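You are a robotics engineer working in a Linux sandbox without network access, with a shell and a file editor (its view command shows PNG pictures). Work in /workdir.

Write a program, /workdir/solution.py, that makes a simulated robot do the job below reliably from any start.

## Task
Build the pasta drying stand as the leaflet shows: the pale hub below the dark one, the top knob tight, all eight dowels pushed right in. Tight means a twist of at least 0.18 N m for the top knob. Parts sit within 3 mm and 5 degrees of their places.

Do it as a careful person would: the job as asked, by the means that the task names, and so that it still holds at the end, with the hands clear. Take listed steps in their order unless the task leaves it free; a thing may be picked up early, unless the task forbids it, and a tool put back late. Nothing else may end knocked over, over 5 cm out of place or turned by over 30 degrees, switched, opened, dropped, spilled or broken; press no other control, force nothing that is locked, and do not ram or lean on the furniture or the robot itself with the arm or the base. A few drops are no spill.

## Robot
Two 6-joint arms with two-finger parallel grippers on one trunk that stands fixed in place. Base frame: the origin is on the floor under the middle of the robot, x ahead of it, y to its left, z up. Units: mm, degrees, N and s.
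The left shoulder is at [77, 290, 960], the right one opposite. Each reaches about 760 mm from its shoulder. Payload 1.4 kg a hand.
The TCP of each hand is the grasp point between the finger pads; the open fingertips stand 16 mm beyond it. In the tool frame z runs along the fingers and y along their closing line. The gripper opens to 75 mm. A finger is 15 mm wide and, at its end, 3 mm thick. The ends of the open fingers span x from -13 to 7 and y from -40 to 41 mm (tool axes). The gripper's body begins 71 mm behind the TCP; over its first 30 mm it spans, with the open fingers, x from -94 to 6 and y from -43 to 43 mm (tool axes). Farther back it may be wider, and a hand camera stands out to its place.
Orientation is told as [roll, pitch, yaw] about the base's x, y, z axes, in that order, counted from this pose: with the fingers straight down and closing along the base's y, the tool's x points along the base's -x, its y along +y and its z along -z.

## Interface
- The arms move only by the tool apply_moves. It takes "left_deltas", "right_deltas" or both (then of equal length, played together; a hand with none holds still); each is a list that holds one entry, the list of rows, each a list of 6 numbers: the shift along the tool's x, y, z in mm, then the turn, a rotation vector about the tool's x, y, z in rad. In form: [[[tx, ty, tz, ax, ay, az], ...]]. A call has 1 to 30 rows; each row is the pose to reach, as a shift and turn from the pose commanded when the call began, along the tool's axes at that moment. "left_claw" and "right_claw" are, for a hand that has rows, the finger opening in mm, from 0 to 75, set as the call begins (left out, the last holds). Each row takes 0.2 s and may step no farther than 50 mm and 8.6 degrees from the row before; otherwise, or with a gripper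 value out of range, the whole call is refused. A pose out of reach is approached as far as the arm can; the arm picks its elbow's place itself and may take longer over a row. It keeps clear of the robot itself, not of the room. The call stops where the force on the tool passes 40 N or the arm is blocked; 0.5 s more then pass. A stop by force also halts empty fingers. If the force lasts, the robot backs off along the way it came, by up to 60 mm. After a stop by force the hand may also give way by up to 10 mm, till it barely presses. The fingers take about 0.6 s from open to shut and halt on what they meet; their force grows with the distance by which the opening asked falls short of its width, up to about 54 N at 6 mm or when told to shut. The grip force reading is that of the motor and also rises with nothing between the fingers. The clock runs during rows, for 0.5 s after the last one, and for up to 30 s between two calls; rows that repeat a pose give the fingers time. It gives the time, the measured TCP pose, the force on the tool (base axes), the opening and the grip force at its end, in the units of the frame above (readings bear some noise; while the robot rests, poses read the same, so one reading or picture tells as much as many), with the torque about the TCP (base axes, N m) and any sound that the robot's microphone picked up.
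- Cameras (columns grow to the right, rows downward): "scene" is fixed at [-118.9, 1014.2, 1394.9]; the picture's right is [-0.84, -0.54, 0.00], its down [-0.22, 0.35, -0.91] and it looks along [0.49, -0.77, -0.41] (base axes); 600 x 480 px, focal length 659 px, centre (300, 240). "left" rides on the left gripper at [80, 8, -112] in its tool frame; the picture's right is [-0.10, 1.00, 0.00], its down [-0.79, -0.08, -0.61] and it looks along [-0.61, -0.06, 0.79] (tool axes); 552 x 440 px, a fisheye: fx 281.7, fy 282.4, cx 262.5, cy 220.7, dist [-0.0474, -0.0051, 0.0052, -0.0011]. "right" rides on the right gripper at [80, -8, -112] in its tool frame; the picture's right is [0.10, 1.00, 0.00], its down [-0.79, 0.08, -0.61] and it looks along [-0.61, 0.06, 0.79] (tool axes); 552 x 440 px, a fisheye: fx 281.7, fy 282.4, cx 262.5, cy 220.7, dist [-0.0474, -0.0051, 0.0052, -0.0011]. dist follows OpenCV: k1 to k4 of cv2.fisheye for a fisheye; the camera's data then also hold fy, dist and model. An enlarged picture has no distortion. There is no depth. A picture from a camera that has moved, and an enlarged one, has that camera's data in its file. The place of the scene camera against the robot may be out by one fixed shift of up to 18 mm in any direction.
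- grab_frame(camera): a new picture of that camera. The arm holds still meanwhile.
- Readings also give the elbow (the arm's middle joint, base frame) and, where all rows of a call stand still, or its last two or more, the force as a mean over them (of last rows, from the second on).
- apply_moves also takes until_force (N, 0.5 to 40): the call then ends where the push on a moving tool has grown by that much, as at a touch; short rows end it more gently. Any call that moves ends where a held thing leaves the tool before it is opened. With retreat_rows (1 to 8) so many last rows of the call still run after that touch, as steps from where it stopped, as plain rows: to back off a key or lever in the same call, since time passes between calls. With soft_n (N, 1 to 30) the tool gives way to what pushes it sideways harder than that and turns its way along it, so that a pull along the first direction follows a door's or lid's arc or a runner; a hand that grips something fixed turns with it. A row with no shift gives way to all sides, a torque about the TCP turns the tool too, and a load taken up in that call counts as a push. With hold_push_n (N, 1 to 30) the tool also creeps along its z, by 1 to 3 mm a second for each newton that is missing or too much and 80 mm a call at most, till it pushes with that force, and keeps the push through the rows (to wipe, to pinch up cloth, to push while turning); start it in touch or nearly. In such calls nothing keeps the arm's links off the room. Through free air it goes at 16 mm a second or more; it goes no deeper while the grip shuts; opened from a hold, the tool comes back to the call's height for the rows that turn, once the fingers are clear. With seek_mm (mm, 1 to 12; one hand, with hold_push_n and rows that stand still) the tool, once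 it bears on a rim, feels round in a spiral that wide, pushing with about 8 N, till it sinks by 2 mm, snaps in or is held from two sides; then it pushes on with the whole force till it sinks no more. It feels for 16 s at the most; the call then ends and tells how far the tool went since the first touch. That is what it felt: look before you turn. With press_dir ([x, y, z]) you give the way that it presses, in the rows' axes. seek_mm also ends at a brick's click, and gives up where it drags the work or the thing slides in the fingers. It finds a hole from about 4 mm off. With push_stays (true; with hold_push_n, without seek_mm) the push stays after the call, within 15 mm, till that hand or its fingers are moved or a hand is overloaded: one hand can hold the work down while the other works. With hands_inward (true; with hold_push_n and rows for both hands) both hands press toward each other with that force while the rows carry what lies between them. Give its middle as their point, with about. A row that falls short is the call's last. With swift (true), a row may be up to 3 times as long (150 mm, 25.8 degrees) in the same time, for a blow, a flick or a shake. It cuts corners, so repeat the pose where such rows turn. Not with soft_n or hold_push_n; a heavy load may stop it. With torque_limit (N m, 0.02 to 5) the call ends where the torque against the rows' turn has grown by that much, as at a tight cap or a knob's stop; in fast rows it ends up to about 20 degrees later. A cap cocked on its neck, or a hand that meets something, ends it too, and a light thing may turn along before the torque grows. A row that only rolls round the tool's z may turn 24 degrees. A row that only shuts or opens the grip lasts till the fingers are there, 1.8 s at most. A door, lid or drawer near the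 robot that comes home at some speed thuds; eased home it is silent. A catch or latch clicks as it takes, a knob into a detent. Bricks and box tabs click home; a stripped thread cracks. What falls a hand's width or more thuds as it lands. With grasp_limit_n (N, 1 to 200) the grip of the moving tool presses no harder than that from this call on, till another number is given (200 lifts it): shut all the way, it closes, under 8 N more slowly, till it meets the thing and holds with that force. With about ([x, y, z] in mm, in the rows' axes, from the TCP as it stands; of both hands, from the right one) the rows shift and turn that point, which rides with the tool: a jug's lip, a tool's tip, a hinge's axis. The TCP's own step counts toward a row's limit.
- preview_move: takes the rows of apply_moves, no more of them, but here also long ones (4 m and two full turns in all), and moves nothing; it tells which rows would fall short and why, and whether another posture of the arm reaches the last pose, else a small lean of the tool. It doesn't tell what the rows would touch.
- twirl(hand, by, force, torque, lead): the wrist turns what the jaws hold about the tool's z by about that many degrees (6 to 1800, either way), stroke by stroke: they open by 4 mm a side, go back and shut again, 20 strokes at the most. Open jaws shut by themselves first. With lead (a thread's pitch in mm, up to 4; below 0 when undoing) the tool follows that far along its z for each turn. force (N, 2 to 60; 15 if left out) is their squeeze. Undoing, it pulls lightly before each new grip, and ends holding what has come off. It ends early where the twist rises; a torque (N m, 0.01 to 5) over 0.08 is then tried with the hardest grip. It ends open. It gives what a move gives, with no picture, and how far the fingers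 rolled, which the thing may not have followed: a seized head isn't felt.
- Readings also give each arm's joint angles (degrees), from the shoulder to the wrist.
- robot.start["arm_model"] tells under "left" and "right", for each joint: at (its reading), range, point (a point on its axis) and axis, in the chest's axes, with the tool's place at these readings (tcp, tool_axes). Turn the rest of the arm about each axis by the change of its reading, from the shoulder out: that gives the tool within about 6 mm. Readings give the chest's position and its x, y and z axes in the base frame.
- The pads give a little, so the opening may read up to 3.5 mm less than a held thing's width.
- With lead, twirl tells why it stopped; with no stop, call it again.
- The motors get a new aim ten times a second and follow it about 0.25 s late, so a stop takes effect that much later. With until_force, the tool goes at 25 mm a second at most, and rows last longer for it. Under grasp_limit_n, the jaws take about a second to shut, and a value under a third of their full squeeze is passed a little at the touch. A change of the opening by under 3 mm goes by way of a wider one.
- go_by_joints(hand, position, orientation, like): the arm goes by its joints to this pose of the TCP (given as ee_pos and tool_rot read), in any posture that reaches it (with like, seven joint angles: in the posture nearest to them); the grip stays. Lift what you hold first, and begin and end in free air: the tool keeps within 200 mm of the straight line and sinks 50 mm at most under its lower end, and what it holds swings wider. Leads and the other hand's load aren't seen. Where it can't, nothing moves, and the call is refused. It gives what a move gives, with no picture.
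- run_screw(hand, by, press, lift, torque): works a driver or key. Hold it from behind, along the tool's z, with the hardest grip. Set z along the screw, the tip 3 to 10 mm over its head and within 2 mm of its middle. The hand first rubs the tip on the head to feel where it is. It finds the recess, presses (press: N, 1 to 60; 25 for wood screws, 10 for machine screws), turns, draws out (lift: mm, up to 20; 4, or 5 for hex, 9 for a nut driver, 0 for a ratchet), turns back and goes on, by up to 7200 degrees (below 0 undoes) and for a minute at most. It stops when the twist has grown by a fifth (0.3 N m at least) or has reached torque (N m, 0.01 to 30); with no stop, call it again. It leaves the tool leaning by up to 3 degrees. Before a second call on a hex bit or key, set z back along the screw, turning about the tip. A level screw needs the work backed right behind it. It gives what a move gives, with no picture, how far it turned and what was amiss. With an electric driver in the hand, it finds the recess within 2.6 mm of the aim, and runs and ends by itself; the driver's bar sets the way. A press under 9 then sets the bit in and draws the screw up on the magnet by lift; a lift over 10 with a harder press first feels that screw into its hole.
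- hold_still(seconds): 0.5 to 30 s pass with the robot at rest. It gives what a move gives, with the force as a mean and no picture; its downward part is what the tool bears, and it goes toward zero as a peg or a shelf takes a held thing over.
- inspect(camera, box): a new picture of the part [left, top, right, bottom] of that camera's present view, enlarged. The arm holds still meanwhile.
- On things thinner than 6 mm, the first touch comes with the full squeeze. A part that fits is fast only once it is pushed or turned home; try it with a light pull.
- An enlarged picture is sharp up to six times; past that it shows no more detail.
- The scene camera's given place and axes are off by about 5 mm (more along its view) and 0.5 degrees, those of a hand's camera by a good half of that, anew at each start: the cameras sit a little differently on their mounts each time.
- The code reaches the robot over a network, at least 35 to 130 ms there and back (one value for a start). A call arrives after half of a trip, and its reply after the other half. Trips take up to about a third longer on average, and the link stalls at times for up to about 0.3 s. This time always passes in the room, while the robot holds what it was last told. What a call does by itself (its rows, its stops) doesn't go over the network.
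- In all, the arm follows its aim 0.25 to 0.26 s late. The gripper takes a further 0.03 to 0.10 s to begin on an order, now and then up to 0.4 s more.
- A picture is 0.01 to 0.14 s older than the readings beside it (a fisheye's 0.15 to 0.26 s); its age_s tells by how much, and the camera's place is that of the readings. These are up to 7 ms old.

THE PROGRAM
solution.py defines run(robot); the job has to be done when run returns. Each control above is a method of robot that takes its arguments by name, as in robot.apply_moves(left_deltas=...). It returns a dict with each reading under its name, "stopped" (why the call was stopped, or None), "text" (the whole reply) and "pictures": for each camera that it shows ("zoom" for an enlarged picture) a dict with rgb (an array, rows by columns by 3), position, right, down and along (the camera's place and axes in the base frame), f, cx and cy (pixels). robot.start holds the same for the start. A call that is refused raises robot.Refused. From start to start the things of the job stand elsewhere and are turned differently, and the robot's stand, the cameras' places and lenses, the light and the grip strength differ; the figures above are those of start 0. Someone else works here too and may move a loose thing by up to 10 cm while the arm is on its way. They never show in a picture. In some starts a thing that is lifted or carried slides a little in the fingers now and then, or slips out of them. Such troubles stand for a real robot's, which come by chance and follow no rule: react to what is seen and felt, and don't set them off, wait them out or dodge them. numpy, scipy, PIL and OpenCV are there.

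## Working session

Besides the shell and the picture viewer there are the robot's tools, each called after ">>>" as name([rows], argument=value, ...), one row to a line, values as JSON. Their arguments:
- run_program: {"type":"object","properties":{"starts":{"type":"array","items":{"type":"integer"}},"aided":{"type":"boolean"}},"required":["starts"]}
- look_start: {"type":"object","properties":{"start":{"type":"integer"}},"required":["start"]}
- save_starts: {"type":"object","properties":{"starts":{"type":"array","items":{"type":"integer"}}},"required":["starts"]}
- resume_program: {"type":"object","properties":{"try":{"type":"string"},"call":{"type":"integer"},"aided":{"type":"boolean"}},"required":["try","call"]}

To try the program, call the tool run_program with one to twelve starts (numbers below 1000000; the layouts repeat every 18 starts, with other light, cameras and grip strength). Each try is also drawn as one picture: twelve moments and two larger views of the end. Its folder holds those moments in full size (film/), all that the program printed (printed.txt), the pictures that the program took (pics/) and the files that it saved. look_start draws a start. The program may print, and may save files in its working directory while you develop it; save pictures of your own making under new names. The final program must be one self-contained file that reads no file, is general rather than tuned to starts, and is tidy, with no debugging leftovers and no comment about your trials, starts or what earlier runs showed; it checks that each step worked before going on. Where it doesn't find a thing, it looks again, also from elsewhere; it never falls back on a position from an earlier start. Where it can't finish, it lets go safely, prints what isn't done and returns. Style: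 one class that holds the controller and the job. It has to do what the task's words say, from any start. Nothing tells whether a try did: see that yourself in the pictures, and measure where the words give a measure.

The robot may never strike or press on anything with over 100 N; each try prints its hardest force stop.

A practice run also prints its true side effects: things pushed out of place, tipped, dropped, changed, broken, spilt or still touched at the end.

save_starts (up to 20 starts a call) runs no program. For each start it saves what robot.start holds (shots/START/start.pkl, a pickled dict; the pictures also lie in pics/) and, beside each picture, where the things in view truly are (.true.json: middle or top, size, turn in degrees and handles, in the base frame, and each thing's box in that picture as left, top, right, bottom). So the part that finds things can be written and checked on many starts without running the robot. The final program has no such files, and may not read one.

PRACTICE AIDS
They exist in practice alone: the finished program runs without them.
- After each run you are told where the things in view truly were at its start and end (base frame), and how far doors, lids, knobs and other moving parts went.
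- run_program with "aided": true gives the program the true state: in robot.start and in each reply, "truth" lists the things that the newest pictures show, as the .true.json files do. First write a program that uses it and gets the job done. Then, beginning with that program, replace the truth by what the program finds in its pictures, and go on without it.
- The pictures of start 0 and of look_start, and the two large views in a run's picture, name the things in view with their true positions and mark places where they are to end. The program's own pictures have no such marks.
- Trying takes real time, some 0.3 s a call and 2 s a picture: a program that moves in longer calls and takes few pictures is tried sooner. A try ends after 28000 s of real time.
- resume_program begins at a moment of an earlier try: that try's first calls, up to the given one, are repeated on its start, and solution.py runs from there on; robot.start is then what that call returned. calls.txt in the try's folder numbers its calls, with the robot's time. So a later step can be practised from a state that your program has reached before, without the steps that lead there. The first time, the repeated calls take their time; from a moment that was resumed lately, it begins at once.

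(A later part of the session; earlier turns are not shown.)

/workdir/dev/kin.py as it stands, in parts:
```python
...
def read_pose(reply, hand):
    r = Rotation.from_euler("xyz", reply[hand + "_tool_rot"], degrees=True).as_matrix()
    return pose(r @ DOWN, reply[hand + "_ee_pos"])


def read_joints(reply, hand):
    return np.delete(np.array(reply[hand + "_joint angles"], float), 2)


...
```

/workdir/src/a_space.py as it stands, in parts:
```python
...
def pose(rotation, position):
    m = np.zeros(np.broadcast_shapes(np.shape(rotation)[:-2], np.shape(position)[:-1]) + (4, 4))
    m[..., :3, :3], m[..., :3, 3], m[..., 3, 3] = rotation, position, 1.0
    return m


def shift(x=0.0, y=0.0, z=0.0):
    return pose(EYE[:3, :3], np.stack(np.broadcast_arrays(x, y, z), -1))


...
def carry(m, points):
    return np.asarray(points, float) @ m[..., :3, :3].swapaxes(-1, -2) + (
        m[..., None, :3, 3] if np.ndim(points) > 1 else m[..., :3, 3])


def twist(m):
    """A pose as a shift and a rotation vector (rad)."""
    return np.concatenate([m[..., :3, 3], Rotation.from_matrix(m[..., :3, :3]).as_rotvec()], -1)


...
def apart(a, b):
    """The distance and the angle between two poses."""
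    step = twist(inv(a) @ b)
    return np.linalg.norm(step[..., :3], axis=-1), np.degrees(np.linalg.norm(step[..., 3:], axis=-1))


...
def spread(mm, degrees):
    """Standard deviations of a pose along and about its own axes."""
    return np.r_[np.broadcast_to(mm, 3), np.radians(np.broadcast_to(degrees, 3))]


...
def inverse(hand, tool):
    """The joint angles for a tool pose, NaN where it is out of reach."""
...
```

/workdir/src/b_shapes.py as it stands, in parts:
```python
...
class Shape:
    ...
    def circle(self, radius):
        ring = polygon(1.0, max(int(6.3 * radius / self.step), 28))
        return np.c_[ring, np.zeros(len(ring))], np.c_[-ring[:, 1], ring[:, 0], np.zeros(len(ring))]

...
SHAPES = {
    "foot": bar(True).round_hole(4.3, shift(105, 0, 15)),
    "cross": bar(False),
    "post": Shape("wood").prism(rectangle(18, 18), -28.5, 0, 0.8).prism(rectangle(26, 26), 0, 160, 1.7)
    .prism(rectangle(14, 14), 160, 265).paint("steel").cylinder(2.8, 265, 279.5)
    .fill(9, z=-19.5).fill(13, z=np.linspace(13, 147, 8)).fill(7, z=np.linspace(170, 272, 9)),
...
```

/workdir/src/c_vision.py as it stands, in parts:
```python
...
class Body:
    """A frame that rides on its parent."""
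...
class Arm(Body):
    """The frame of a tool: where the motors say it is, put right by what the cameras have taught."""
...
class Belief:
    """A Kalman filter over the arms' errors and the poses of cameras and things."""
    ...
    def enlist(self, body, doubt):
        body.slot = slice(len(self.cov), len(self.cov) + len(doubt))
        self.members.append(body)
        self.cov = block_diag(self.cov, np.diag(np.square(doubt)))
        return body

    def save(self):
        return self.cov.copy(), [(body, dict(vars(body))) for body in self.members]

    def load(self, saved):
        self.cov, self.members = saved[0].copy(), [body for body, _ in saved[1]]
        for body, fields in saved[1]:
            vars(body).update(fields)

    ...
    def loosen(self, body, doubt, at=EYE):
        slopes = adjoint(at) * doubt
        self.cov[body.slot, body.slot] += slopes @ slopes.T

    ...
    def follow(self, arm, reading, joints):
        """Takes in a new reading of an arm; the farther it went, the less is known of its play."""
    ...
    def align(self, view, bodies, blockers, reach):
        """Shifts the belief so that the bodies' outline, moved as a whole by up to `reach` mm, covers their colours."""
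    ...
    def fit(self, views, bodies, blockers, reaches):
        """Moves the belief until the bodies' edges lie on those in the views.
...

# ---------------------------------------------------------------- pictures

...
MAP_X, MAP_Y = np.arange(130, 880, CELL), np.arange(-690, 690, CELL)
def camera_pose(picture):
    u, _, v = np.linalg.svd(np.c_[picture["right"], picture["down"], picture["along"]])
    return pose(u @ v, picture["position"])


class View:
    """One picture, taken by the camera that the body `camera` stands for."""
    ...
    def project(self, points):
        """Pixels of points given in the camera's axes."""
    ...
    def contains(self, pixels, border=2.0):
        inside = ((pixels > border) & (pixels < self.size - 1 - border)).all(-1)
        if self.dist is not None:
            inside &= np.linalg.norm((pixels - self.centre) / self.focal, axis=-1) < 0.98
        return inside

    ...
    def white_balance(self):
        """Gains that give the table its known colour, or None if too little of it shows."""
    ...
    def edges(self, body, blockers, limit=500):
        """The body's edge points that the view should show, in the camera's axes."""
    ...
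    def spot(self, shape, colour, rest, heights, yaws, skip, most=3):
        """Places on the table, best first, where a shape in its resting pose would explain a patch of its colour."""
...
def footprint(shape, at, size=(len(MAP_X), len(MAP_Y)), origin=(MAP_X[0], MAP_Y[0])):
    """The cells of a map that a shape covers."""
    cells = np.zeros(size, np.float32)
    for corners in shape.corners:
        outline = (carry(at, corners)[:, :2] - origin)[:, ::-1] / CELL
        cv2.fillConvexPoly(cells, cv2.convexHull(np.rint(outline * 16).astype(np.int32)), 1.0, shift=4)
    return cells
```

View /workdir/v/a.png

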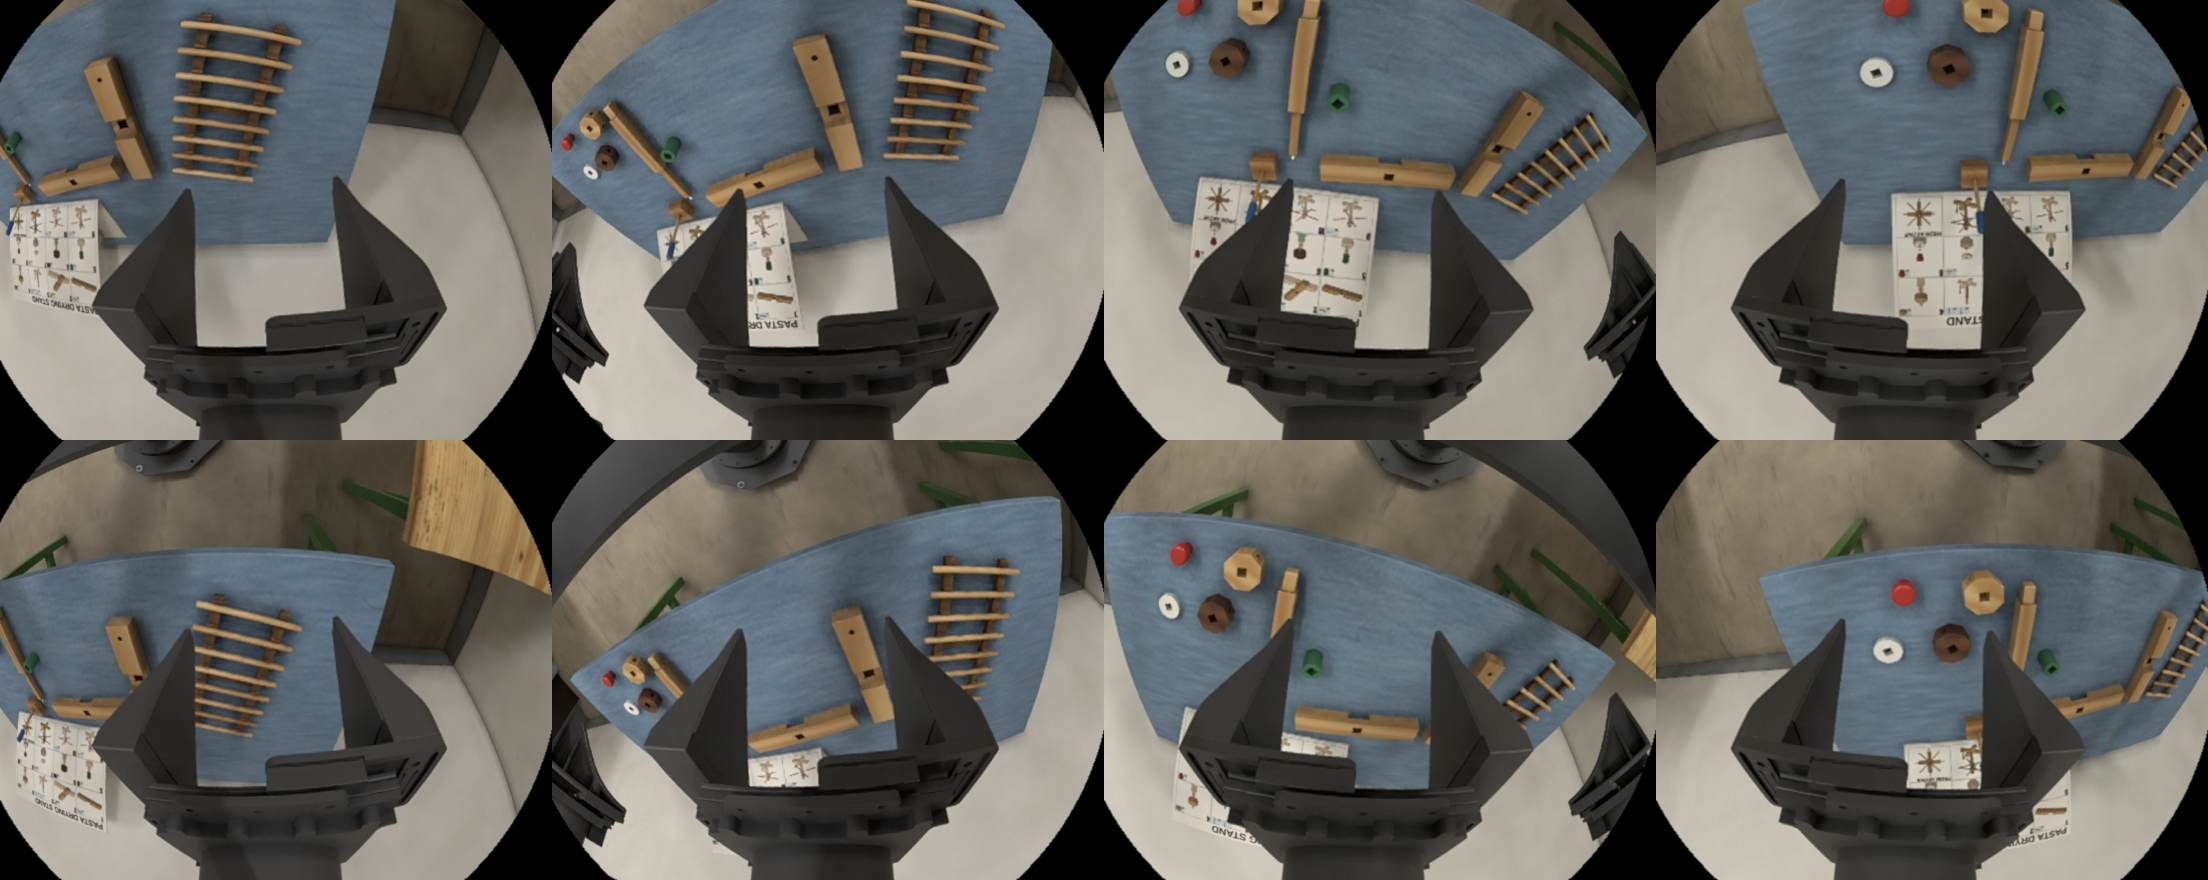

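```bash
cd /workdir; cat > src/d_sense.py <<'E'
from c_vision import *


# ---------------------------------------------------------------- the job

# How each kind of part lies on the table: colour, pose, heights at which its footprint is solid, its symmetry about
# the vertical and the turns that its footprint leaves open.
LYING = {
    "foot": ("wood", shift(z=15), (2, 14), 180, (0, 180)),
    "cross": ("wood", shift(z=15), (16, 28), 180, (0,)),
    "post": ("wood", shift(-125, 0, 13) @ rot("y", 90), (8, 19), 360, (0,)),
    "pale": ("wood", shift(z=14), (2, 26), 1, range(0, 90, 15)),
    "dark": ("dark", shift(z=14), (2, 26), 1, range(0, 90, 15)),
    "spacer": ("green", shift(z=20), (2, 38), 1, range(0, 90, 15)),
    "disc": ("white", shift(z=5), (2, 8), 1, range(0, 90, 15)),
    "knob": ("red", EYE, (18, 28), 1, (0,)),
    "block": ("wood", shift(z=15), (2, 28), 90, (0,)),
    "dowel": ("wood", shift(z=17) @ rot("y", 90), (17,), 180, (0,)),
}
MOUNT_AXES = np.array([[0.0973, -0.7872, -0.6089], [0.9953, 0.077, 0.0596], [0, -0.6118, 0.791]])


class GiveUp(Exception):
    """A step cannot be finished."""


class Senses:
    def __init__(self, robot):
        self.robot, self.belief, self.things, self.surveys = robot, Belief(), [], []
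        self.left, self.right = self.arms = Arm("left"), Arm("right")
        for arm in self.arms:
            self.belief.enlist(arm, Arm.DOUBT)
            self.belief.enlist(arm.camera, spread(2.5, 0.4))
        self.read(robot.start)
        for arm in self.arms:
            arm.camera.local = inv(arm.reading) @ camera_pose(robot.start["pictures"][arm.name])

    # ------------------------------------------------------------ seeing

    def read(self, reply):
        self.reply = reply
        for arm in self.arms:
            turn = Rotation.from_euler("xyz", reply[arm.name + "_tool_rot"], degrees=True).as_matrix()
            reading = pose(turn, reply[arm.name + "_ee_pos"]) @ DOWN
            joints, told = inverse(arm.name, reading), np.delete(reply[arm.name + "_joint angles"], 2)
            self.belief.follow(arm, reading, joints if np.abs(joints - told).max() < 1 else told)
            arm.width = reply[arm.name + "_gripper_width"]
            for finger, side in zip(arm.fingers, (1, -1)):
                finger.local = shift(y=side * arm.width / 2)
        return reply

    def other(self, arm):
        return self.right if arm is self.left else self.left

    def named(self, name):
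        return [thing for thing in self.things if thing.name == name]

    def blockers(self):
        return self.things + self.left.parts + self.right.parts

    def wide_view(self, arm):
        picture = self.robot.grab_frame(camera=arm.name)["pictures"][arm.name]
        arm.lens = View(picture, arm.camera)
        if arm.gains is None:
            arm.gains = arm.lens.white_balance()
        return View(picture, arm.camera, np.ones(3) if arm.gains is None else arm.gains)

    def close_view(self, arm, points, margin=12):
        """An enlarged picture round some points, or None if they are out of sight."""
        seen = carry(inv(arm.camera.world), points)
        pixels = arm.lens.project(seen)
        pixels = pixels[arm.lens.contains(pixels) & (seen[:, 2] > 10)]
        if not len(pixels):
            return None
        half = np.clip(np.ptp(pixels, axis=0).max() / 2 + margin, 40, 170)
        middle = np.clip((pixels.min(0) + pixels.max(0)) / 2, half, arm.lens.size - half)
        box = np.r_[middle - half, middle + half].astype(int).tolist()
        picture = self.robot.inspect(camera=arm.name, box=box)["pictures"]["zoom"]
        return View(picture, arm.camera, np.ones(3) if arm.gains is None else arm.gains)

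    @staticmethod
    def extent(*bodies):
        return np.vstack([carry(body.world, corners) for body in bodies for corners in body.shape.corners])

    def track(self, views, bodies):
        """Fits bodies to the views and leaves out those that are not where they should be. Gives those met."""
        blockers = self.blockers()
        shown = {b: [v for v in views if (v.edges(b, blockers, 60)[4] == 0).sum() > 8] for b in bodies}
        bodies, saved = [b for b in bodies if shown[b]], self.belief.save()
        self.missed = []
        while bodies:
            doubt = {(b, v): self.sideways_doubt(b, v) for b in bodies for v in shown[b]}
            for view in views:
                rough = [b for b in bodies if doubt.get((b, view), 0) > 3 and b.name != "dowel"]
                if rough:
                    self.belief.align(view, rough, blockers, min(3 * max(doubt[b, view] for b in rough), 70))
            reach = np.clip(3 * max(doubt.values()), 2, 10)
            scores = self.belief.fit(views, bodies, blockers, [r for r in (10, 7, 5, 3, 2, 1.3, 1) if r <= reach])
            worst = min(score[0] for score in scores.values())
            if worst > 0.4:
                return scores
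            self.belief.load(saved)
            self.missed += [b for b in bodies if scores[b][0] <= min(worst + 0.15, 0.4)]
            bodies = [b for b in bodies if b not in self.missed]
        return {}

    def sideways_doubt(self, body, view):
        middle = carry(inv(view.camera.world), self.extent(body).mean(0))
        at = inv(body.world) @ view.camera.world @ shift(*middle)
        return self.belief.doubt(body, view.camera, at)[:2].max()

    def discover(self, arm, view, zoom=True):
        """Searches a view for the parts that are not known yet."""
        for name, (colour, rest, heights, symmetry, _) in LYING.items():
            missing = (8 if name == "dowel" else 1) - len(self.named(name))
            if not missing:
                continue
            taken = sum((footprint(thing.shape, thing.world) for thing in self.things if thing.parent is None),
                        np.zeros((len(MAP_X), len(MAP_Y)), np.float32))
            skip = cv2.dilate(taken, np.ones((5, 5))) > 0
            for place in view.spot(SHAPES[name], colour, rest, heights, range(0, symmetry, 5), skip, missing + 1):
                if missing and self.identify(arm, view, name, place, zoom):
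                    missing = (8 if name == "dowel" else 1) - len(self.named(name))

    def identify(self, arm, view, name, place, zoom):
        """Tries which part, turned which way, best explains the picture at a place, and adds it if one does."""
        rivals = next((group for group in (("foot", "cross"), ("pale", "block")) if name in group), (name,))
        middle = place @ inv(LYING[name][1])
        if zoom and name != "dowel":
            view = self.close_view(arm, self.extent(Body(name, place))) or view
        saved, results = self.belief.save(), []
        for rival in rivals:
            _, rest, _, _, turns = LYING[rival]
            for turn in turns if rival != "block" else range(0, 90, 15):
                body = self.belief.enlist(Body(rival, middle @ rot("z", turn) @ rest), spread(0.1, 0.1))
                self.belief.loosen(body, spread((30, 30, 0), (0, 0, 10)), inv(rest))
                if rival == "dowel":
                    self.belief.loosen(body, spread(0.6, 0.2))
                share, holes, count = self.belief.fit([view], [body], self.blockers(), (7, 5, 3, 2, 1.3))[body]
                results.append((share + 0.5 * holes, share, count, holes, body, self.belief.save()))
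                self.belief.load(saved)
        _, share, count, holes, body, fitted = max(results, key=lambda result: result[0])
        self.note("identify", name, place[:2, 3].round(), body.name, [round(r[0], 2) for r in results], round(share, 2), round(holes, 2), count)
        if share < 0.62 or count < 25 or len(self.named(body.name)) >= (8 if name == "dowel" else 1):
            return False
        self.belief.load(fitted)
        self.things.append(body)
        return True

    def note(self, *words):
        pass
E
cat > dev/util.py <<'E'
import sys,json,pickle,time
sys.path.insert(0,'/workdir/src')
from c_vision import *
cv2.setNumThreads(1)
np.set_printoptions(precision=2,suppress=True,linewidth=200)
NAMES={'drilled foot bar':'foot','cross bar':'cross','post':'post','lifting rod':'rod','pale hub':'pale','dark hub':'dark','spacer':'spacer','cover disc':'disc','dowel':'dowel'}
def truth(s):
    T={}
    for c in ['scene','left','right']:
        for t in json.load(open(f'/workdir/shots/{s%18}/pics/000_{c}.true.json'))['things']:
            T[(t['name'],tuple(t['centre']))]=t
    B=[]
    for t in T.values():
        n=NAMES.get(t['name'])
        if n is None: continue
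        m=shift(*t['centre'])@rot('z',t['yaw'])
        if n=='post': m=m@rot('x',-90)@shift(z=-125.5)
        if n=='dowel': m=m@rot('x',90)
        B.append(Body(n,m))
        if n=='rod': B.append(Body('block',m@shift(z=-63)))
    return B
def draw(view,sightings,k=1):
    im=cv2.resize(np.ascontiguousarray(view.picture['rgb'][:,:,::-1]),None,fx=k,fy=k,interpolation=cv2.INTER_CUBIC)
    for s in sightings:
        if s.view is view:
            for p,g in zip(view.project(s.edges[0]),s.met): cv2.circle(im,tuple((((p+.5)*k-.5)*16).astype(int)),10,(0,255,0) if g else (255,0,255),-1,cv2.LINE_AA,4)
    return im
def compare(things,s):
    T=truth(s); out=[]
    for b in things:
        c=[t for t in T if t.name==b.name]
        if not c: continue
        t=min(c,key=lambda t:apart(t.world,b.world)[0])
        ax=2 if b.name in('post','dowel') else 0
        yaw=lambda m:np.degrees(np.arctan2(m[1,ax],m[0,ax]))
        sym=dict(foot=360,cross=180,post=360,dowel=180).get(b.name,90)
        out.append('%s(%.0f,%.0f|%.0f)'%(b.name[:3],*(b.world-t.world)[:2,3],(yaw(b.world)-yaw(t.world)+sym/2)%sym-sym/2))
    return ' '.join(out)
E
cat > dev/t10.py <<'E'
from util import *
from d_sense import *
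class Fake:
    def __init__(s,k):
        s.start=pickle.load(open(f'/workdir/shots/{k}/start.pkl','rb')); s.L=pickle.load(open(f'/workdir/runs/011_start{k}/log.pkl','rb')); s.i=0
    def grab_frame(s,camera): return {'pictures':s.L[s.i]['pics']}
verbose=len(sys.argv)==2
for k in map(int,sys.argv[1:]):
    R=Fake(k); J=Senses(R); t0=time.time()
    if verbose: J.note=lambda *a:print('   ',*a)
    ims=[]
    for i,e in enumerate(R.L):
        R.i=i; J.read(e['r'])
        for arm in J.arms:
            v=J.wide_view(arm)
            if i==0:
                z=View(e['zooms'][arm.name],arm.camera,arm.gains); sc=J.belief.fit([z],arm.fingers,arm.parts,(5,4,3,2,1.3,1))
                if verbose: print(sc.values(),twist(arm.camera.local)[:3])
            sc=J.track([v],J.things)
            if verbose: print(i,arm.name,' '.join('%s %.2f'%(b.name,s[0]) for b,s in sc.items()),'missed',[b.name for b in J.missed])
            J.discover(arm,v,False)
    print(k,len(J.things),'%.1fs'%(time.time()-t0),compare(J.things,k))
E
cd dev; export OMP_NUM_THREADS=1 OPENBLAS_NUM_THREADS=1; python3 t10.py 0
```

```text
dict_values([array([0., 0., 0.]), array([0., 0., 0.])]) [  79.68    8.26 -113.34]
0 left  missed []
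    identify foot [703. -27.] foot [np.float64(0.0), np.float64(0.0), np.float64(0.0)] 0.0 0.0 0.0
    identify foot [490. 156.] foot [np.float64(0.0), np.float64(0.0), np.float64(0.0)] 0.0 0.0 0.0
    identify cross [685. -18.] foot [np.float64(0.0), np.float64(0.0), np.float64(0.0)] 0.0 0.0 0.0
    identify cross [475. 162.] foot [np.float64(0.0), np.float64(0.0), np.float64(0.0)] 0.0 0.0 0.0
    identify post [701. 358.] post [np.float64(0.0)] 0.0 0.0 0.0
    identify post [438. 326.] post [np.float64(0.0)] 0.0 0.0 0.0
    identify pale [472. 159.] pale [np.float64(0.0), np.float64(0.0), np.float64(0.0), np.float64(0.0), np.float64(0.0), np.float64(0.0), np.float64(0.0), np.float64(0.0), np.float64(0.0), np.float64(0.0), np.float64(0.0), np.float64(0.0)] 0.0 0.0 0.0
    identify pale [ 718. -240.] pale [np.float64(0.0), np.float64(0.0), np.float64(0.0), np.float64(0.0), np.float64(0.0), np.float64(0.0), np.float64(0.0), np.float64(0.0), np.float64(0.0), np.float64(0.0), np.float64(0.0), np.float64(0.0)] 0.0 0.0 0.0
    identify dark [ 718. -240.] dark [np.float64(0.0), np.float64(0.0), np.float64(0.0), np.float64(0.0), np.float64(0.0), np.float64(0.0)] 0.0 0.0 0.0
    identify dark [472. 159.] dark [np.float64(0.0), np.float64(0.0), np.float64(0.0), np.float64(0.0), np.float64(0.0), np.float64(0.0)] 0.0 0.0 0.0
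    identify spacer [ 538. -126.] spacer [np.float64(0.0), np.float64(0.0), np.float64(0.0), np.float64(0.0), np.float64(0.0), np.float64(0.0)] 0.0 0.0 0.0
    identify disc [ 856. -549.] disc [np.float64(0.0), np.float64(0.0), np.float64(0.0), np.float64(0.0), np.float64(0.0), np.float64(0.0)] 0.0 0.0 0.0
    identify disc [832. 615.] disc [np.float64(0.0), np.float64(0.0), np.float64(0.0), np.float64(0.0), np.float64(0.0), np.float64(0.0)] 0.0 0.0 0.0
    identify block [472. 156.] pale [np.float64(0.0), np.float64(0.0), np.float64(0.0), np.float64(0.0), np.float64(0.0), np.float64(0.0), np.float64(0.0), np.float64(0.0), np.float64(0.0), np.float64(0.0), np.float64(0.0), np.float64(0.0)] 0.0 0.0 0.0
    identify block [ 700. -108.] pale [np.float64(0.0), np.float64(0.0), np.float64(0.0), np.float64(0.0), np.float64(0.0), np.float64(0.0), np.float64(0.0), np.float64(0.0), np.float64(0.0), np.float64(0.0), np.float64(0.0), np.float64(0.0)] 0.0 0.0 0.0
    identify dowel [517. 354.] dowel [np.float64(0.0)] 0.0 0.0 0.0
    identify dowel [475. 363.] dowel [np.float64(0.0)] 0.0 0.0 0.0
    identify dowel [433. 372.] dowel [np.float64(0.0)] 0.0 0.0 0.0
    identify dowel [604. 342.] dowel [np.float64(0.0)] 0.0 0.0 0.0
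    identify dowel [730. 312.] dowel [np.float64(0.0)] 0.0 0.0 0.0
    identify dowel [649. 339.] dowel [np.float64(0.0)] 0.0 0.0 0.0
    identify dowel [562. 345.] dowel [np.float64(0.0)] 0.0 0.0 0.0
    identify dowel [688. 318.] dowel [np.float64(0.0)] 0.0 0.0 0.0
    identify dowel [610. 279.] dowel [np.float64(0.0)] 0.0 0.0 0.0
dict_values([array([0., 0., 0.]), array([0., 0., 0.])]) [  80.11   -8.4  -110.93]
0 right  missed []
    identify foot [679.  60.] foot [np.float64(0.0), np.float64(0.0), np.float64(0.0)] 0.0 0.0 0.0
    identify foot [544. 141.] foot [np.float64(0.0), np.float64(0.0), np.float64(0.0)] 0.0 0.0 0.0
    identify cross [535. 126.] foot [np.float64(0.0), np.float64(0.0), np.float64(0.0)] 0.0 0.0 0.0
    identify cross [658.  42.] foot [np.float64(0.0), np.float64(0.0), np.float64(0.0)] 0.0 0.0 0.0
    identify post [ 380. -233.] post [np.float64(0.0)] 0.0 0.0 0.0
    identify post [437. 115.] post [np.float64(0.0)] 0.0 0.0 0.0
    identify pale [ 397. -297.] pale [np.float64(0.0), np.float64(0.0), np.float64(0.0), np.float64(0.0), np.float64(0.0), np.float64(0.0), np.float64(0.0), np.float64(0.0), np.float64(0.0), np.float64(0.0), np.float64(0.0), np.float64(0.0)] 0.0 0.0 0.0
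    identify pale [ 736. -273.] pale [np.float64(0.0), np.float64(0.0), np.float64(0.0), np.float64(0.0), np.float64(0.0), np.float64(0.0), np.float64(0.0), np.float64(0.0), np.float64(0.0), np.float64(0.0), np.float64(0.0), np.float64(0.0)] 0.0 0.0 0.0
    identify dark [ 490. -339.] dark [np.float64(0.0), np.float64(0.0), np.float64(0.0), np.float64(0.0), np.float64(0.0), np.float64(0.0)] 0.0 0.0 0.0
    identify dark [ 397. -297.] dark [np.float64(0.0), np.float64(0.0), np.float64(0.0), np.float64(0.0), np.float64(0.0), np.float64(0.0)] 0.0 0.0 0.0
    identify spacer [ 529. -159.] spacer [np.float64(0.0), np.float64(0.0), np.float64(0.0), np.float64(0.0), np.float64(0.0), np.float64(0.0)] 0.0 0.0 0.0
    identify disc [ 511. -444.] disc [np.float64(0.0), np.float64(0.0), np.float64(0.0), np.float64(0.0), np.float64(0.0), np.float64(0.0)] 0.0 0.0 0.0
    identify disc [859. 663.] disc [np.float64(0.0), np.float64(0.0), np.float64(0.0), np.float64(0.0), np.float64(0.0), np.float64(0.0)] 0.0 0.0 0.0
    identify knob [ 391. -411.] knob [np.float64(0.0)] 0.0 0.0 0.0
    identify block [ 397. -297.] pale [np.float64(0.0), np.float64(0.0), np.float64(0.0), np.float64(0.0), np.float64(0.0), np.float64(0.0), np.float64(0.0), np.float64(0.0), np.float64(0.0), np.float64(0.0), np.float64(0.0), np.float64(0.0)] 0.0 0.0 0.0
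    identify block [ 490. -339.] pale [np.float64(0.0), np.float64(0.0), np.float64(0.0), np.float64(0.0), np.float64(0.0), np.float64(0.0), np.float64(0.0), np.float64(0.0), np.float64(0.0), np.float64(0.0), np.float64(0.0), np.float64(0.0)] 0.0 0.0 0.0
    identify dowel [670. 282.] dowel [np.float64(0.0)] 0.0 0.0 0.0
    identify dowel [508. 237.] dowel [np.float64(0.0)] 0.0 0.0 0.0
    identify dowel [ 463. -219.] dowel [np.float64(0.0)] 0.0 0.0 0.0
    identify dowel [628. 279.] dowel [np.float64(0.0)] 0.0 0.0 0.0
    identify dowel [547. 297.] dowel [np.float64(0.0)] 0.0 0.0 0.0
    identify dowel [586. 279.] dowel [np.float64(0.0)] 0.0 0.0 0.0
    identify dowel [ 763. -258.] dowel [np.float64(0.0)] 0.0 0.0 0.0
    identify dowel [484.  99.] dowel [np.float64(0.0)] 0.0 0.0 0.0
    identify dowel [694.  33.] dowel [np.float64(0.0)] 0.0 0.0 0.0
1 left  missed []
    identify foot [619. 144.] foot [np.float64(0.0), np.float64(0.0), np.float64(0.0)] 0.0 0.0 0.0
    identify foot [739. -42.] foot [np.float64(0.0), np.float64(0.0), np.float64(0.0)] 0.0 0.0 0.0
    identify cross [571. 144.] foot [np.float64(0.0), np.float64(0.0), np.float64(0.0)] 0.0 0.0 0.0
    identify cross [718. -39.] foot [np.float64(0.0), np.float64(0.0), np.float64(0.0)] 0.0 0.0 0.0
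    identify post [714. 156.] post [np.float64(0.0)] 0.0 0.0 0.0
    identify post [709. 359.] post [np.float64(0.0)] 0.0 0.0 0.0
    identify pale [ 415. -300.] pale [np.float64(0.0), np.float64(0.0), np.float64(0.0), np.float64(0.0), np.float64(0.0), np.float64(0.0), np.float64(0.0), np.float64(0.0), np.float64(0.0), np.float64(0.0), np.float64(0.0), np.float64(0.0)] 0.0 0.0 0.0
    identify pale [706.  60.] pale [np.float64(0.0), np.float64(0.0), np.float64(0.0), np.float64(0.0), np.float64(0.0), np.float64(0.0), np.float64(0.0), np.float64(0.0), np.float64(0.0), np.float64(0.0), np.float64(0.0), np.float64(0.0)] 0.0 0.0 0.0
    identify dark [ 415. -300.] dark [np.float64(0.0), np.float64(0.0), np.float64(0.0), np.float64(0.0), np.float64(0.0), np.float64(0.0)] 0.0 0.0 0.0
    identify dark [ 508. -348.] dark [np.float64(0.0), np.float64(0.0), np.float64(0.0), np.float64(0.0), np.float64(0.0), np.float64(0.0)] 0.0 0.0 0.0
    identify disc [ 520. -459.] disc [np.float64(0.0), np.float64(0.0), np.float64(0.0), np.float64(0.0), np.float64(0.0), np.float64(0.0)] 0.0 0.0 0.0
    identify disc [ 853. -249.] disc [np.float64(0.0), np.float64(0.0), np.float64(0.0), np.float64(0.0), np.float64(0.0), np.float64(0.0)] 0.0 0.0 0.0
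    identify knob [ 403. -405.] knob [np.float64(0.0)] 0.0 0.0 0.0
    identify block [ 412. -297.] pale [np.float64(0.0), np.float64(0.0), np.float64(0.0), np.float64(0.0), np.float64(0.0), np.float64(0.0), np.float64(0.0), np.float64(0.0), np.float64(0.0), np.float64(0.0), np.float64(0.0), np.float64(0.0)] 0.0 0.0 0.0
    identify block [703.  60.] pale [np.float64(0.0), np.float64(0.0), np.float64(0.0), np.float64(0.0), np.float64(0.0), np.float64(0.0), np.float64(0.0), np.float64(0.0), np.float64(0.0), np.float64(0.0), np.float64(0.0), np.float64(0.0)] 0.0 0.0 0.0
    identify dowel [610. 333.] dowel [np.float64(0.0)] 0.0 0.0 0.0
    identify dowel [520. 345.] dowel [np.float64(0.0)] 0.0 0.0 0.0
    identify dowel [478. 357.] dowel [np.float64(0.0)] 0.0 0.0 0.0
    identify dowel [433. 360.] dowel [np.float64(0.0)] 0.0 0.0 0.0
    identify dowel [565. 333.] dowel [np.float64(0.0)] 0.0 0.0 0.0
    identify dowel [526. 285.] dowel [np.float64(0.0)] 0.0 0.0 0.0
    identify dowel [655. 327.] dowel [np.float64(0.0)] 0.0 0.0 0.0
    identify dowel [664. 162.] dowel [np.float64(0.0)] 0.0 0.0 0.0
    identify dowel [664. 129.] dowel [np.float64(0.0)] 0.0 0.0 0.0
1 right  missed []
    identify foot [220. 561.] foot [np.float64(0.0), np.float64(0.0), np.float64(0.0)] 0.0 0.0 0.0
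    identify foot [739. -18.] foot [np.float64(0.0), np.float64(0.0), np.float64(0.0)] 0.0 0.0 0.0
    identify cross [229. 555.] foot [np.float64(0.0), np.float64(0.0), np.float64(0.0)] 0.0 0.0 0.0
    identify cross [715. -15.] foot [np.float64(0.0), np.float64(0.0), np.float64(0.0)] 0.0 0.0 0.0
    identify post [248. 657.] post [np.float64(0.0)] 0.0 0.0 0.0
    identify post [ 764. -135.] post [np.float64(0.0)] 0.0 0.0 0.0
    identify pale [ 418. -291.] pale [np.float64(0.0), np.float64(0.0), np.float64(0.0), np.float64(0.0), np.float64(0.0), np.float64(0.0), np.float64(0.0), np.float64(0.0), np.float64(0.0), np.float64(0.0), np.float64(0.0), np.float64(0.0)] 0.0 0.0 0.0
    identify pale [466. 162.] pale [np.float64(0.0), np.float64(0.0), np.float64(0.0), np.float64(0.0), np.float64(0.0), np.float64(0.0), np.float64(0.0), np.float64(0.0), np.float64(0.0), np.float64(0.0), np.float64(0.0), np.float64(0.0)] 0.0 0.0 0.0
    identify dark [ 511. -333.] dark [np.float64(0.0), np.float64(0.0), np.float64(0.0), np.float64(0.0), np.float64(0.0), np.float64(0.0)] 0.0 0.0 0.0
    identify dark [ 418. -291.] dark [np.float64(0.0), np.float64(0.0), np.float64(0.0), np.float64(0.0), np.float64(0.0), np.float64(0.0)] 0.0 0.0 0.0
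    identify spacer [ 559. -150.] spacer [np.float64(0.0), np.float64(0.0), np.float64(0.0), np.float64(0.0), np.float64(0.0), np.float64(0.0)] 0.0 0.0 0.0
    identify disc [ 529. -441.] disc [np.float64(0.0), np.float64(0.0), np.float64(0.0), np.float64(0.0), np.float64(0.0), np.float64(0.0)] 0.0 0.0 0.0
    identify disc [ 856. -147.] disc [np.float64(0.0), np.float64(0.0), np.float64(0.0), np.float64(0.0), np.float64(0.0), np.float64(0.0)] 0.0 0.0 0.0
    identify knob [ 409. -399.] knob [np.float64(0.0)] 0.0 0.0 0.0
    identify block [ 415. -288.] pale [np.float64(0.0), np.float64(0.0), np.float64(0.0), np.float64(0.0), np.float64(0.0), np.float64(0.0), np.float64(0.0), np.float64(0.0), np.float64(0.0), np.float64(0.0), np.float64(0.0), np.float64(0.0)] 0.0 0.0 0.0
    identify block [463. 159.] pale [np.float64(0.0), np.float64(0.0), np.float64(0.0), np.float64(0.0), np.float64(0.0), np.float64(0.0), np.float64(0.0), np.float64(0.0), np.float64(0.0), np.float64(0.0), np.float64(0.0), np.float64(0.0)] 0.0 0.0 0.0
    identify dowel [412. 369.] dowel [np.float64(0.0)] 0.0 0.0 0.0
    identify dowel [499. 357.] dowel [np.float64(0.0)] 0.0 0.0 0.0
    identify dowel [457. 366.] dowel [np.float64(0.0)] 0.0 0.0 0.0
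    identify dowel [466. 297.] dowel [np.float64(0.0)] 0.0 0.0 0.0
    identify dowel [ 445. -222.] dowel [np.float64(0.0)] 0.0 0.0 0.0
    identify dowel [760. -63.] dowel [np.float64(0.0)] 0.0 0.0 0.0
    identify dowel [223. 612.] dowel [np.float64(0.0)] 0.0 0.0 0.0
    identify dowel [739.  51.] dowel [np.float64(0.0)] 0.0 0.0 0.0
    identify dowel [550. 357.] dowel [np.float64(0.0)] 0.0 0.0 0.0
2 left  missed []
    identify foot [610. 144.] foot [np.float64(0.0), np.float64(0.0), np.float64(0.0)] 0.0 0.0 0.0
    identify foot [ 541. -240.] foot [np.float64(0.0), np.float64(0.0), np.float64(0.0)] 0.0 0.0 0.0
    identify cross [577. 144.] foot [np.float64(0.0), np.float64(0.0), np.float64(0.0)] 0.0 0.0 0.0
    identify cross [ 535. -222.] foot [np.float64(0.0), np.float64(0.0), np.float64(0.0)] 0.0 0.0 0.0
    identify post [ 440. -234.] post [np.float64(0.0)] 0.0 0.0 0.0
    identify post [697. 257.] post [np.float64(0.0)] 0.0 0.0 0.0
    identify pale [ 421. -300.] pale [np.float64(0.0), np.float64(0.0), np.float64(0.0), np.float64(0.0), np.float64(0.0), np.float64(0.0), np.float64(0.0), np.float64(0.0), np.float64(0.0), np.float64(0.0), np.float64(0.0), np.float64(0.0)] 0.0 0.0 0.0
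    identify pale [ 760. -297.] pale [np.float64(0.0), np.float64(0.0), np.float64(0.0), np.float64(0.0), np.float64(0.0), np.float64(0.0), np.float64(0.0), np.float64(0.0), np.float64(0.0), np.float64(0.0), np.float64(0.0), np.float64(0.0)] 0.0 0.0 0.0
    identify dark [ 421. -300.] dark [np.float64(0.0), np.float64(0.0), np.float64(0.0), np.float64(0.0), np.float64(0.0), np.float64(0.0)] 0.0 0.0 0.0
    identify dark [ 763. -297.] dark [np.float64(0.0), np.float64(0.0), np.float64(0.0), np.float64(0.0), np.float64(0.0), np.float64(0.0)] 0.0 0.0 0.0
    identify spacer [ 562. -171.] spacer [np.float64(0.0), np.float64(0.0), np.float64(0.0), np.float64(0.0), np.float64(0.0), np.float64(0.0)] 0.0 0.0 0.0
    identify disc [ 526. -456.] disc [np.float64(0.0), np.float64(0.0), np.float64(0.0), np.float64(0.0), np.float64(0.0), np.float64(0.0)] 0.0 0.0 0.0
    identify disc [ 856. -669.] disc [np.float64(0.0), np.float64(0.0), np.float64(0.0), np.float64(0.0), np.float64(0.0), np.float64(0.0)] 0.0 0.0 0.0
    identify knob [ 412. -405.] knob [np.float64(0.0)] 0.0 0.0 0.0
    identify block [ 760. -297.] pale [np.float64(0.0), np.float64(0.0), np.float64(0.0), np.float64(0.0), np.float64(0.0), np.float64(0.0), np.float64(0.0), np.float64(0.0), np.float64(0.0), np.float64(0.0), np.float64(0.0), np.float64(0.0)] 0.0 0.0 0.0
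    identify block [ 421. -300.] pale [np.float64(0.0), np.float64(0.0), np.float64(0.0), np.float64(0.0), np.float64(0.0), np.float64(0.0), np.float64(0.0), np.float64(0.0), np.float64(0.0), np.float64(0.0), np.float64(0.0), np.float64(0.0)] 0.0 0.0 0.0
    identify dowel [736. 300.] dowel [np.float64(0.0)] 0.0 0.0 0.0
    identify dowel [691. 306.] dowel [np.float64(0.0)] 0.0 0.0 0.0
    identify dowel [604. 324.] dowel [np.float64(0.0)] 0.0 0.0 0.0
    identify dowel [646. 312.] dowel [np.float64(0.0)] 0.0 0.0 0.0
    identify dowel [517. 342.] dowel [np.float64(0.0)] 0.0 0.0 0.0
    identify dowel [433. 363.] dowel [np.float64(0.0)] 0.0 0.0 0.0
    identify dowel [475. 351.] dowel [np.float64(0.0)] 0.0 0.0 0.0
    identify dowel [526. 285.] dowel [np.float64(0.0)] 0.0 0.0 0.0
    identify dowel [655. 258.] dowel [np.float64(0.0)] 0.0 0.0 0.0
2 right  missed []
    identify foot [574. 153.] foot [np.float64(0.0), np.float64(0.0), np.float64(0.0)] 0.0 0.0 0.0
    identify foot [730. -33.] foot [np.float64(0.0), np.float64(0.0), np.float64(0.0)] 0.0 0.0 0.0
    identify cross [571. 141.] foot [np.float64(0.0), np.float64(0.0), np.float64(0.0)] 0.0 0.0 0.0
    identify cross [712. -30.] foot [np.float64(0.0), np.float64(0.0), np.float64(0.0)] 0.0 0.0 0.0
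    identify post [ 440. -228.] post [np.float64(0.0)] 0.0 0.0 0.0
    identify post [ 758. -156.] post [np.float64(0.0)] 0.0 0.0 0.0
    identify pale [ 766. -285.] pale [np.float64(0.0), np.float64(0.0), np.float64(0.0), np.float64(0.0), np.float64(0.0), np.float64(0.0), np.float64(0.0), np.float64(0.0), np.float64(0.0), np.float64(0.0), np.float64(0.0), np.float64(0.0)] 0.0 0.0 0.0
    identify pale [ 514. -345.] pale [np.float64(0.0), np.float64(0.0), np.float64(0.0), np.float64(0.0), np.float64(0.0), np.float64(0.0), np.float64(0.0), np.float64(0.0), np.float64(0.0), np.float64(0.0), np.float64(0.0), np.float64(0.0)] 0.0 0.0 0.0
    identify dark [ 514. -345.] dark [np.float64(0.0), np.float64(0.0), np.float64(0.0), np.float64(0.0), np.float64(0.0), np.float64(0.0)] 0.0 0.0 0.0
    identify dark [ 766. -285.] dark [np.float64(0.0), np.float64(0.0), np.float64(0.0), np.float64(0.0), np.float64(0.0), np.float64(0.0)] 0.0 0.0 0.0
    identify spacer [ 559. -162.] spacer [np.float64(0.0), np.float64(0.0), np.float64(0.0), np.float64(0.0), np.float64(0.0), np.float64(0.0)] 0.0 0.0 0.0
    identify disc [ 529. -456.] disc [np.float64(0.0), np.float64(0.0), np.float64(0.0), np.float64(0.0), np.float64(0.0), np.float64(0.0)] 0.0 0.0 0.0
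    identify disc [ 856. -669.] disc [np.float64(0.0), np.float64(0.0), np.float64(0.0), np.float64(0.0), np.float64(0.0), np.float64(0.0)] 0.0 0.0 0.0
    identify block [ 766. -285.] pale [np.float64(0.0), np.float64(0.0), np.float64(0.0), np.float64(0.0), np.float64(0.0), np.float64(0.0), np.float64(0.0), np.float64(0.0), np.float64(0.0), np.float64(0.0), np.float64(0.0), np.float64(0.0)] 0.0 0.0 0.0
    identify block [ 733. -135.] pale [np.float64(0.0), np.float64(0.0), np.float64(0.0), np.float64(0.0), np.float64(0.0), np.float64(0.0), np.float64(0.0), np.float64(0.0), np.float64(0.0), np.float64(0.0), np.float64(0.0), np.float64(0.0)] 0.0 0.0 0.0
    identify dowel [ 631. -225.] dowel [np.float64(0.0)] 0.0 0.0 0.0
    identify dowel [718. 297.] dowel [np.float64(0.0)] 0.0 0.0 0.0
    identify dowel [676. 309.] dowel [np.float64(0.0)] 0.0 0.0 0.0
    identify dowel [589. 321.] dowel [np.float64(0.0)] 0.0 0.0 0.0
    identify dowel [631. 312.] dowel [np.float64(0.0)] 0.0 0.0 0.0
    identify dowel [418. 339.] dowel [np.float64(0.0)] 0.0 0.0 0.0
    identify dowel [502. 330.] dowel [np.float64(0.0)] 0.0 0.0 0.0
    identify dowel [319. 171.] dowel [np.float64(0.0)] 0.0 0.0 0.0
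    identify dowel [ 490. -234.] dowel [np.float64(0.0)] 0.0 0.0 0.0
3 left  missed []
    identify foot [583. 150.] foot [np.float64(0.0), np.float64(0.0), np.float64(0.0)] 0.0 0.0 0.0
    identify foot [715. -36.] foot [np.float64(0.0), np.float64(0.0), np.float64(0.0)] 0.0 0.0 0.0
    identify cross [697. -21.] foot [np.float64(0.0), np.float64(0.0), np.float64(0.0)] 0.0 0.0 0.0
    identify cross [580. 159.] foot [np.float64(0.0), np.float64(0.0), np.float64(0.0)] 0.0 0.0 0.0
    identify post [447. 320.] post [np.float64(0.0)] 0.0 0.0 0.0
    identify post [465. 419.] post [np.float64(0.0)] 0.0 0.0 0.0
    identify pale [ 739. -261.] pale [np.float64(0.0), np.float64(0.0), np.float64(0.0), np.float64(0.0), np.float64(0.0), np.float64(0.0), np.float64(0.0), np.float64(0.0), np.float64(0.0), np.float64(0.0), np.float64(0.0), np.float64(0.0)] 0.0 0.0 0.0
    identify pale [691.  72.] pale [np.float64(0.0), np.float64(0.0), np.float64(0.0), np.float64(0.0), np.float64(0.0), np.float64(0.0), np.float64(0.0), np.float64(0.0), np.float64(0.0), np.float64(0.0), np.float64(0.0), np.float64(0.0)] 0.0 0.0 0.0
    identify dark [ 739. -261.] dark [np.float64(0.0), np.float64(0.0), np.float64(0.0), np.float64(0.0), np.float64(0.0), np.float64(0.0)] 0.0 0.0 0.0
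    identify dark [691.  72.] dark [np.float64(0.0), np.float64(0.0), np.float64(0.0), np.float64(0.0), np.float64(0.0), np.float64(0.0)] 0.0 0.0 0.0
    identify spacer [ 553. -138.] spacer [np.float64(0.0), np.float64(0.0), np.float64(0.0), np.float64(0.0), np.float64(0.0), np.float64(0.0)] 0.0 0.0 0.0
    identify disc [856. 666.] disc [np.float64(0.0), np.float64(0.0), np.float64(0.0), np.float64(0.0), np.float64(0.0), np.float64(0.0)] 0.0 0.0 0.0
    identify disc [631. 612.] disc [np.float64(0.0), np.float64(0.0), np.float64(0.0), np.float64(0.0), np.float64(0.0), np.float64(0.0)] 0.0 0.0 0.0
    identify block [ 733. -261.] pale [np.float64(0.0), np.float64(0.0), np.float64(0.0), np.float64(0.0), np.float64(0.0), np.float64(0.0), np.float64(0.0), np.float64(0.0), np.float64(0.0), np.float64(0.0), np.float64(0.0), np.float64(0.0)] 0.0 0.0 0.0
    identify block [691.  72.] pale [np.float64(0.0), np.float64(0.0), np.float64(0.0), np.float64(0.0), np.float64(0.0), np.float64(0.0), np.float64(0.0), np.float64(0.0), np.float64(0.0), np.float64(0.0), np.float64(0.0), np.float64(0.0)] 0.0 0.0 0.0
    identify dowel [733. 300.] dowel [np.float64(0.0)] 0.0 0.0 0.0
    identify dowel [646. 318.] dowel [np.float64(0.0)] 0.0 0.0 0.0
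    identify dowel [604. 327.] dowel [np.float64(0.0)] 0.0 0.0 0.0
    identify dowel [688. 306.] dowel [np.float64(0.0)] 0.0 0.0 0.0
    identify dowel [520. 351.] dowel [np.float64(0.0)] 0.0 0.0 0.0
    identify dowel [478. 360.] dowel [np.float64(0.0)] 0.0 0.0 0.0
    identify dowel [436. 369.] dowel [np.float64(0.0)] 0.0 0.0 0.0
    identify dowel [559. 390.] dowel [np.float64(0.0)] 0.0 0.0 0.0
    identify dowel [535. 294.] dowel [np.float64(0.0)] 0.0 0.0 0.0
3 right  missed []
    identify foot [694. -36.] foot [np.float64(0.0), np.float64(0.0), np.float64(0.0)] 0.0 0.0 0.0
    identify foot [562. 126.] foot [np.float64(0.0), np.float64(0.0), np.float64(0.0)] 0.0 0.0 0.0
    identify cross [676. -48.] foot [np.float64(0.0), np.float64(0.0), np.float64(0.0)] 0.0 0.0 0.0
    identify cross [559. 108.] foot [np.float64(0.0), np.float64(0.0), np.float64(0.0)] 0.0 0.0 0.0
    identify post [ 413. -234.] post [np.float64(0.0)] 0.0 0.0 0.0
    identify pale [ 736. -282.] pale [np.float64(0.0), np.float64(0.0), np.float64(0.0), np.float64(0.0), np.float64(0.0), np.float64(0.0), np.float64(0.0), np.float64(0.0), np.float64(0.0), np.float64(0.0), np.float64(0.0), np.float64(0.0)] 0.0 0.0 0.0
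    identify pale [ 403. -306.] pale [np.float64(0.0), np.float64(0.0), np.float64(0.0), np.float64(0.0), np.float64(0.0), np.float64(0.0), np.float64(0.0), np.float64(0.0), np.float64(0.0), np.float64(0.0), np.float64(0.0), np.float64(0.0)] 0.0 0.0 0.0
    identify dark [ 493. -351.] dark [np.float64(0.0), np.float64(0.0), np.float64(0.0), np.float64(0.0), np.float64(0.0), np.float64(0.0)] 0.0 0.0 0.0
    identify dark [ 736. -282.] dark [np.float64(0.0), np.float64(0.0), np.float64(0.0), np.float64(0.0), np.float64(0.0), np.float64(0.0)] 0.0 0.0 0.0
    identify spacer [ 535. -171.] spacer [np.float64(0.0), np.float64(0.0), np.float64(0.0), np.float64(0.0), np.float64(0.0), np.float64(0.0)] 0.0 0.0 0.0
    identify disc [ 511. -456.] disc [np.float64(0.0), np.float64(0.0), np.float64(0.0), np.float64(0.0), np.float64(0.0), np.float64(0.0)] 0.0 0.0 0.0
    identify disc [ 856. -669.] disc [np.float64(0.0), np.float64(0.0), np.float64(0.0), np.float64(0.0), np.float64(0.0), np.float64(0.0)] 0.0 0.0 0.0
    identify knob [ 394. -420.] knob [np.float64(0.0)] 0.0 0.0 0.0
    identify block [ 733. -282.] pale [np.float64(0.0), np.float64(0.0), np.float64(0.0), np.float64(0.0), np.float64(0.0), np.float64(0.0), np.float64(0.0), np.float64(0.0), np.float64(0.0), np.float64(0.0), np.float64(0.0), np.float64(0.0)] 0.0 0.0 0.0
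    identify block [ 700. -144.] pale [np.float64(0.0), np.float64(0.0), np.float64(0.0), np.float64(0.0), np.float64(0.0), np.float64(0.0), np.float64(0.0), np.float64(0.0), np.float64(0.0), np.float64(0.0), np.float64(0.0), np.float64(0.0)] 0.0 0.0 0.0
    identify dowel [ 604. -234.] dowel [np.float64(0.0)] 0.0 0.0 0.0
    identify dowel [676. 258.] dowel [np.float64(0.0)] 0.0 0.0 0.0
    identify dowel [541.  87.] dowel [np.float64(0.0)] 0.0 0.0 0.0
    identify dowel [ 463. -243.] dowel [np.float64(0.0)] 0.0 0.0 0.0
    identify dowel [637. 267.] dowel [np.float64(0.0)] 0.0 0.0 0.0
    identify dowel [595. 207.] dowel [np.float64(0.0)] 0.0 0.0 0.0
    identify dowel [598. 273.] dowel [np.float64(0.0)] 0.0 0.0 0.0
    identify dowel [718. -87.] dowel [np.float64(0.0)] 0.0 0.0 0.0
    identify dowel [694.  15.] dowel [np.float64(0.0)] 0.0 0.0 0.0
0 0 8.7s 
```

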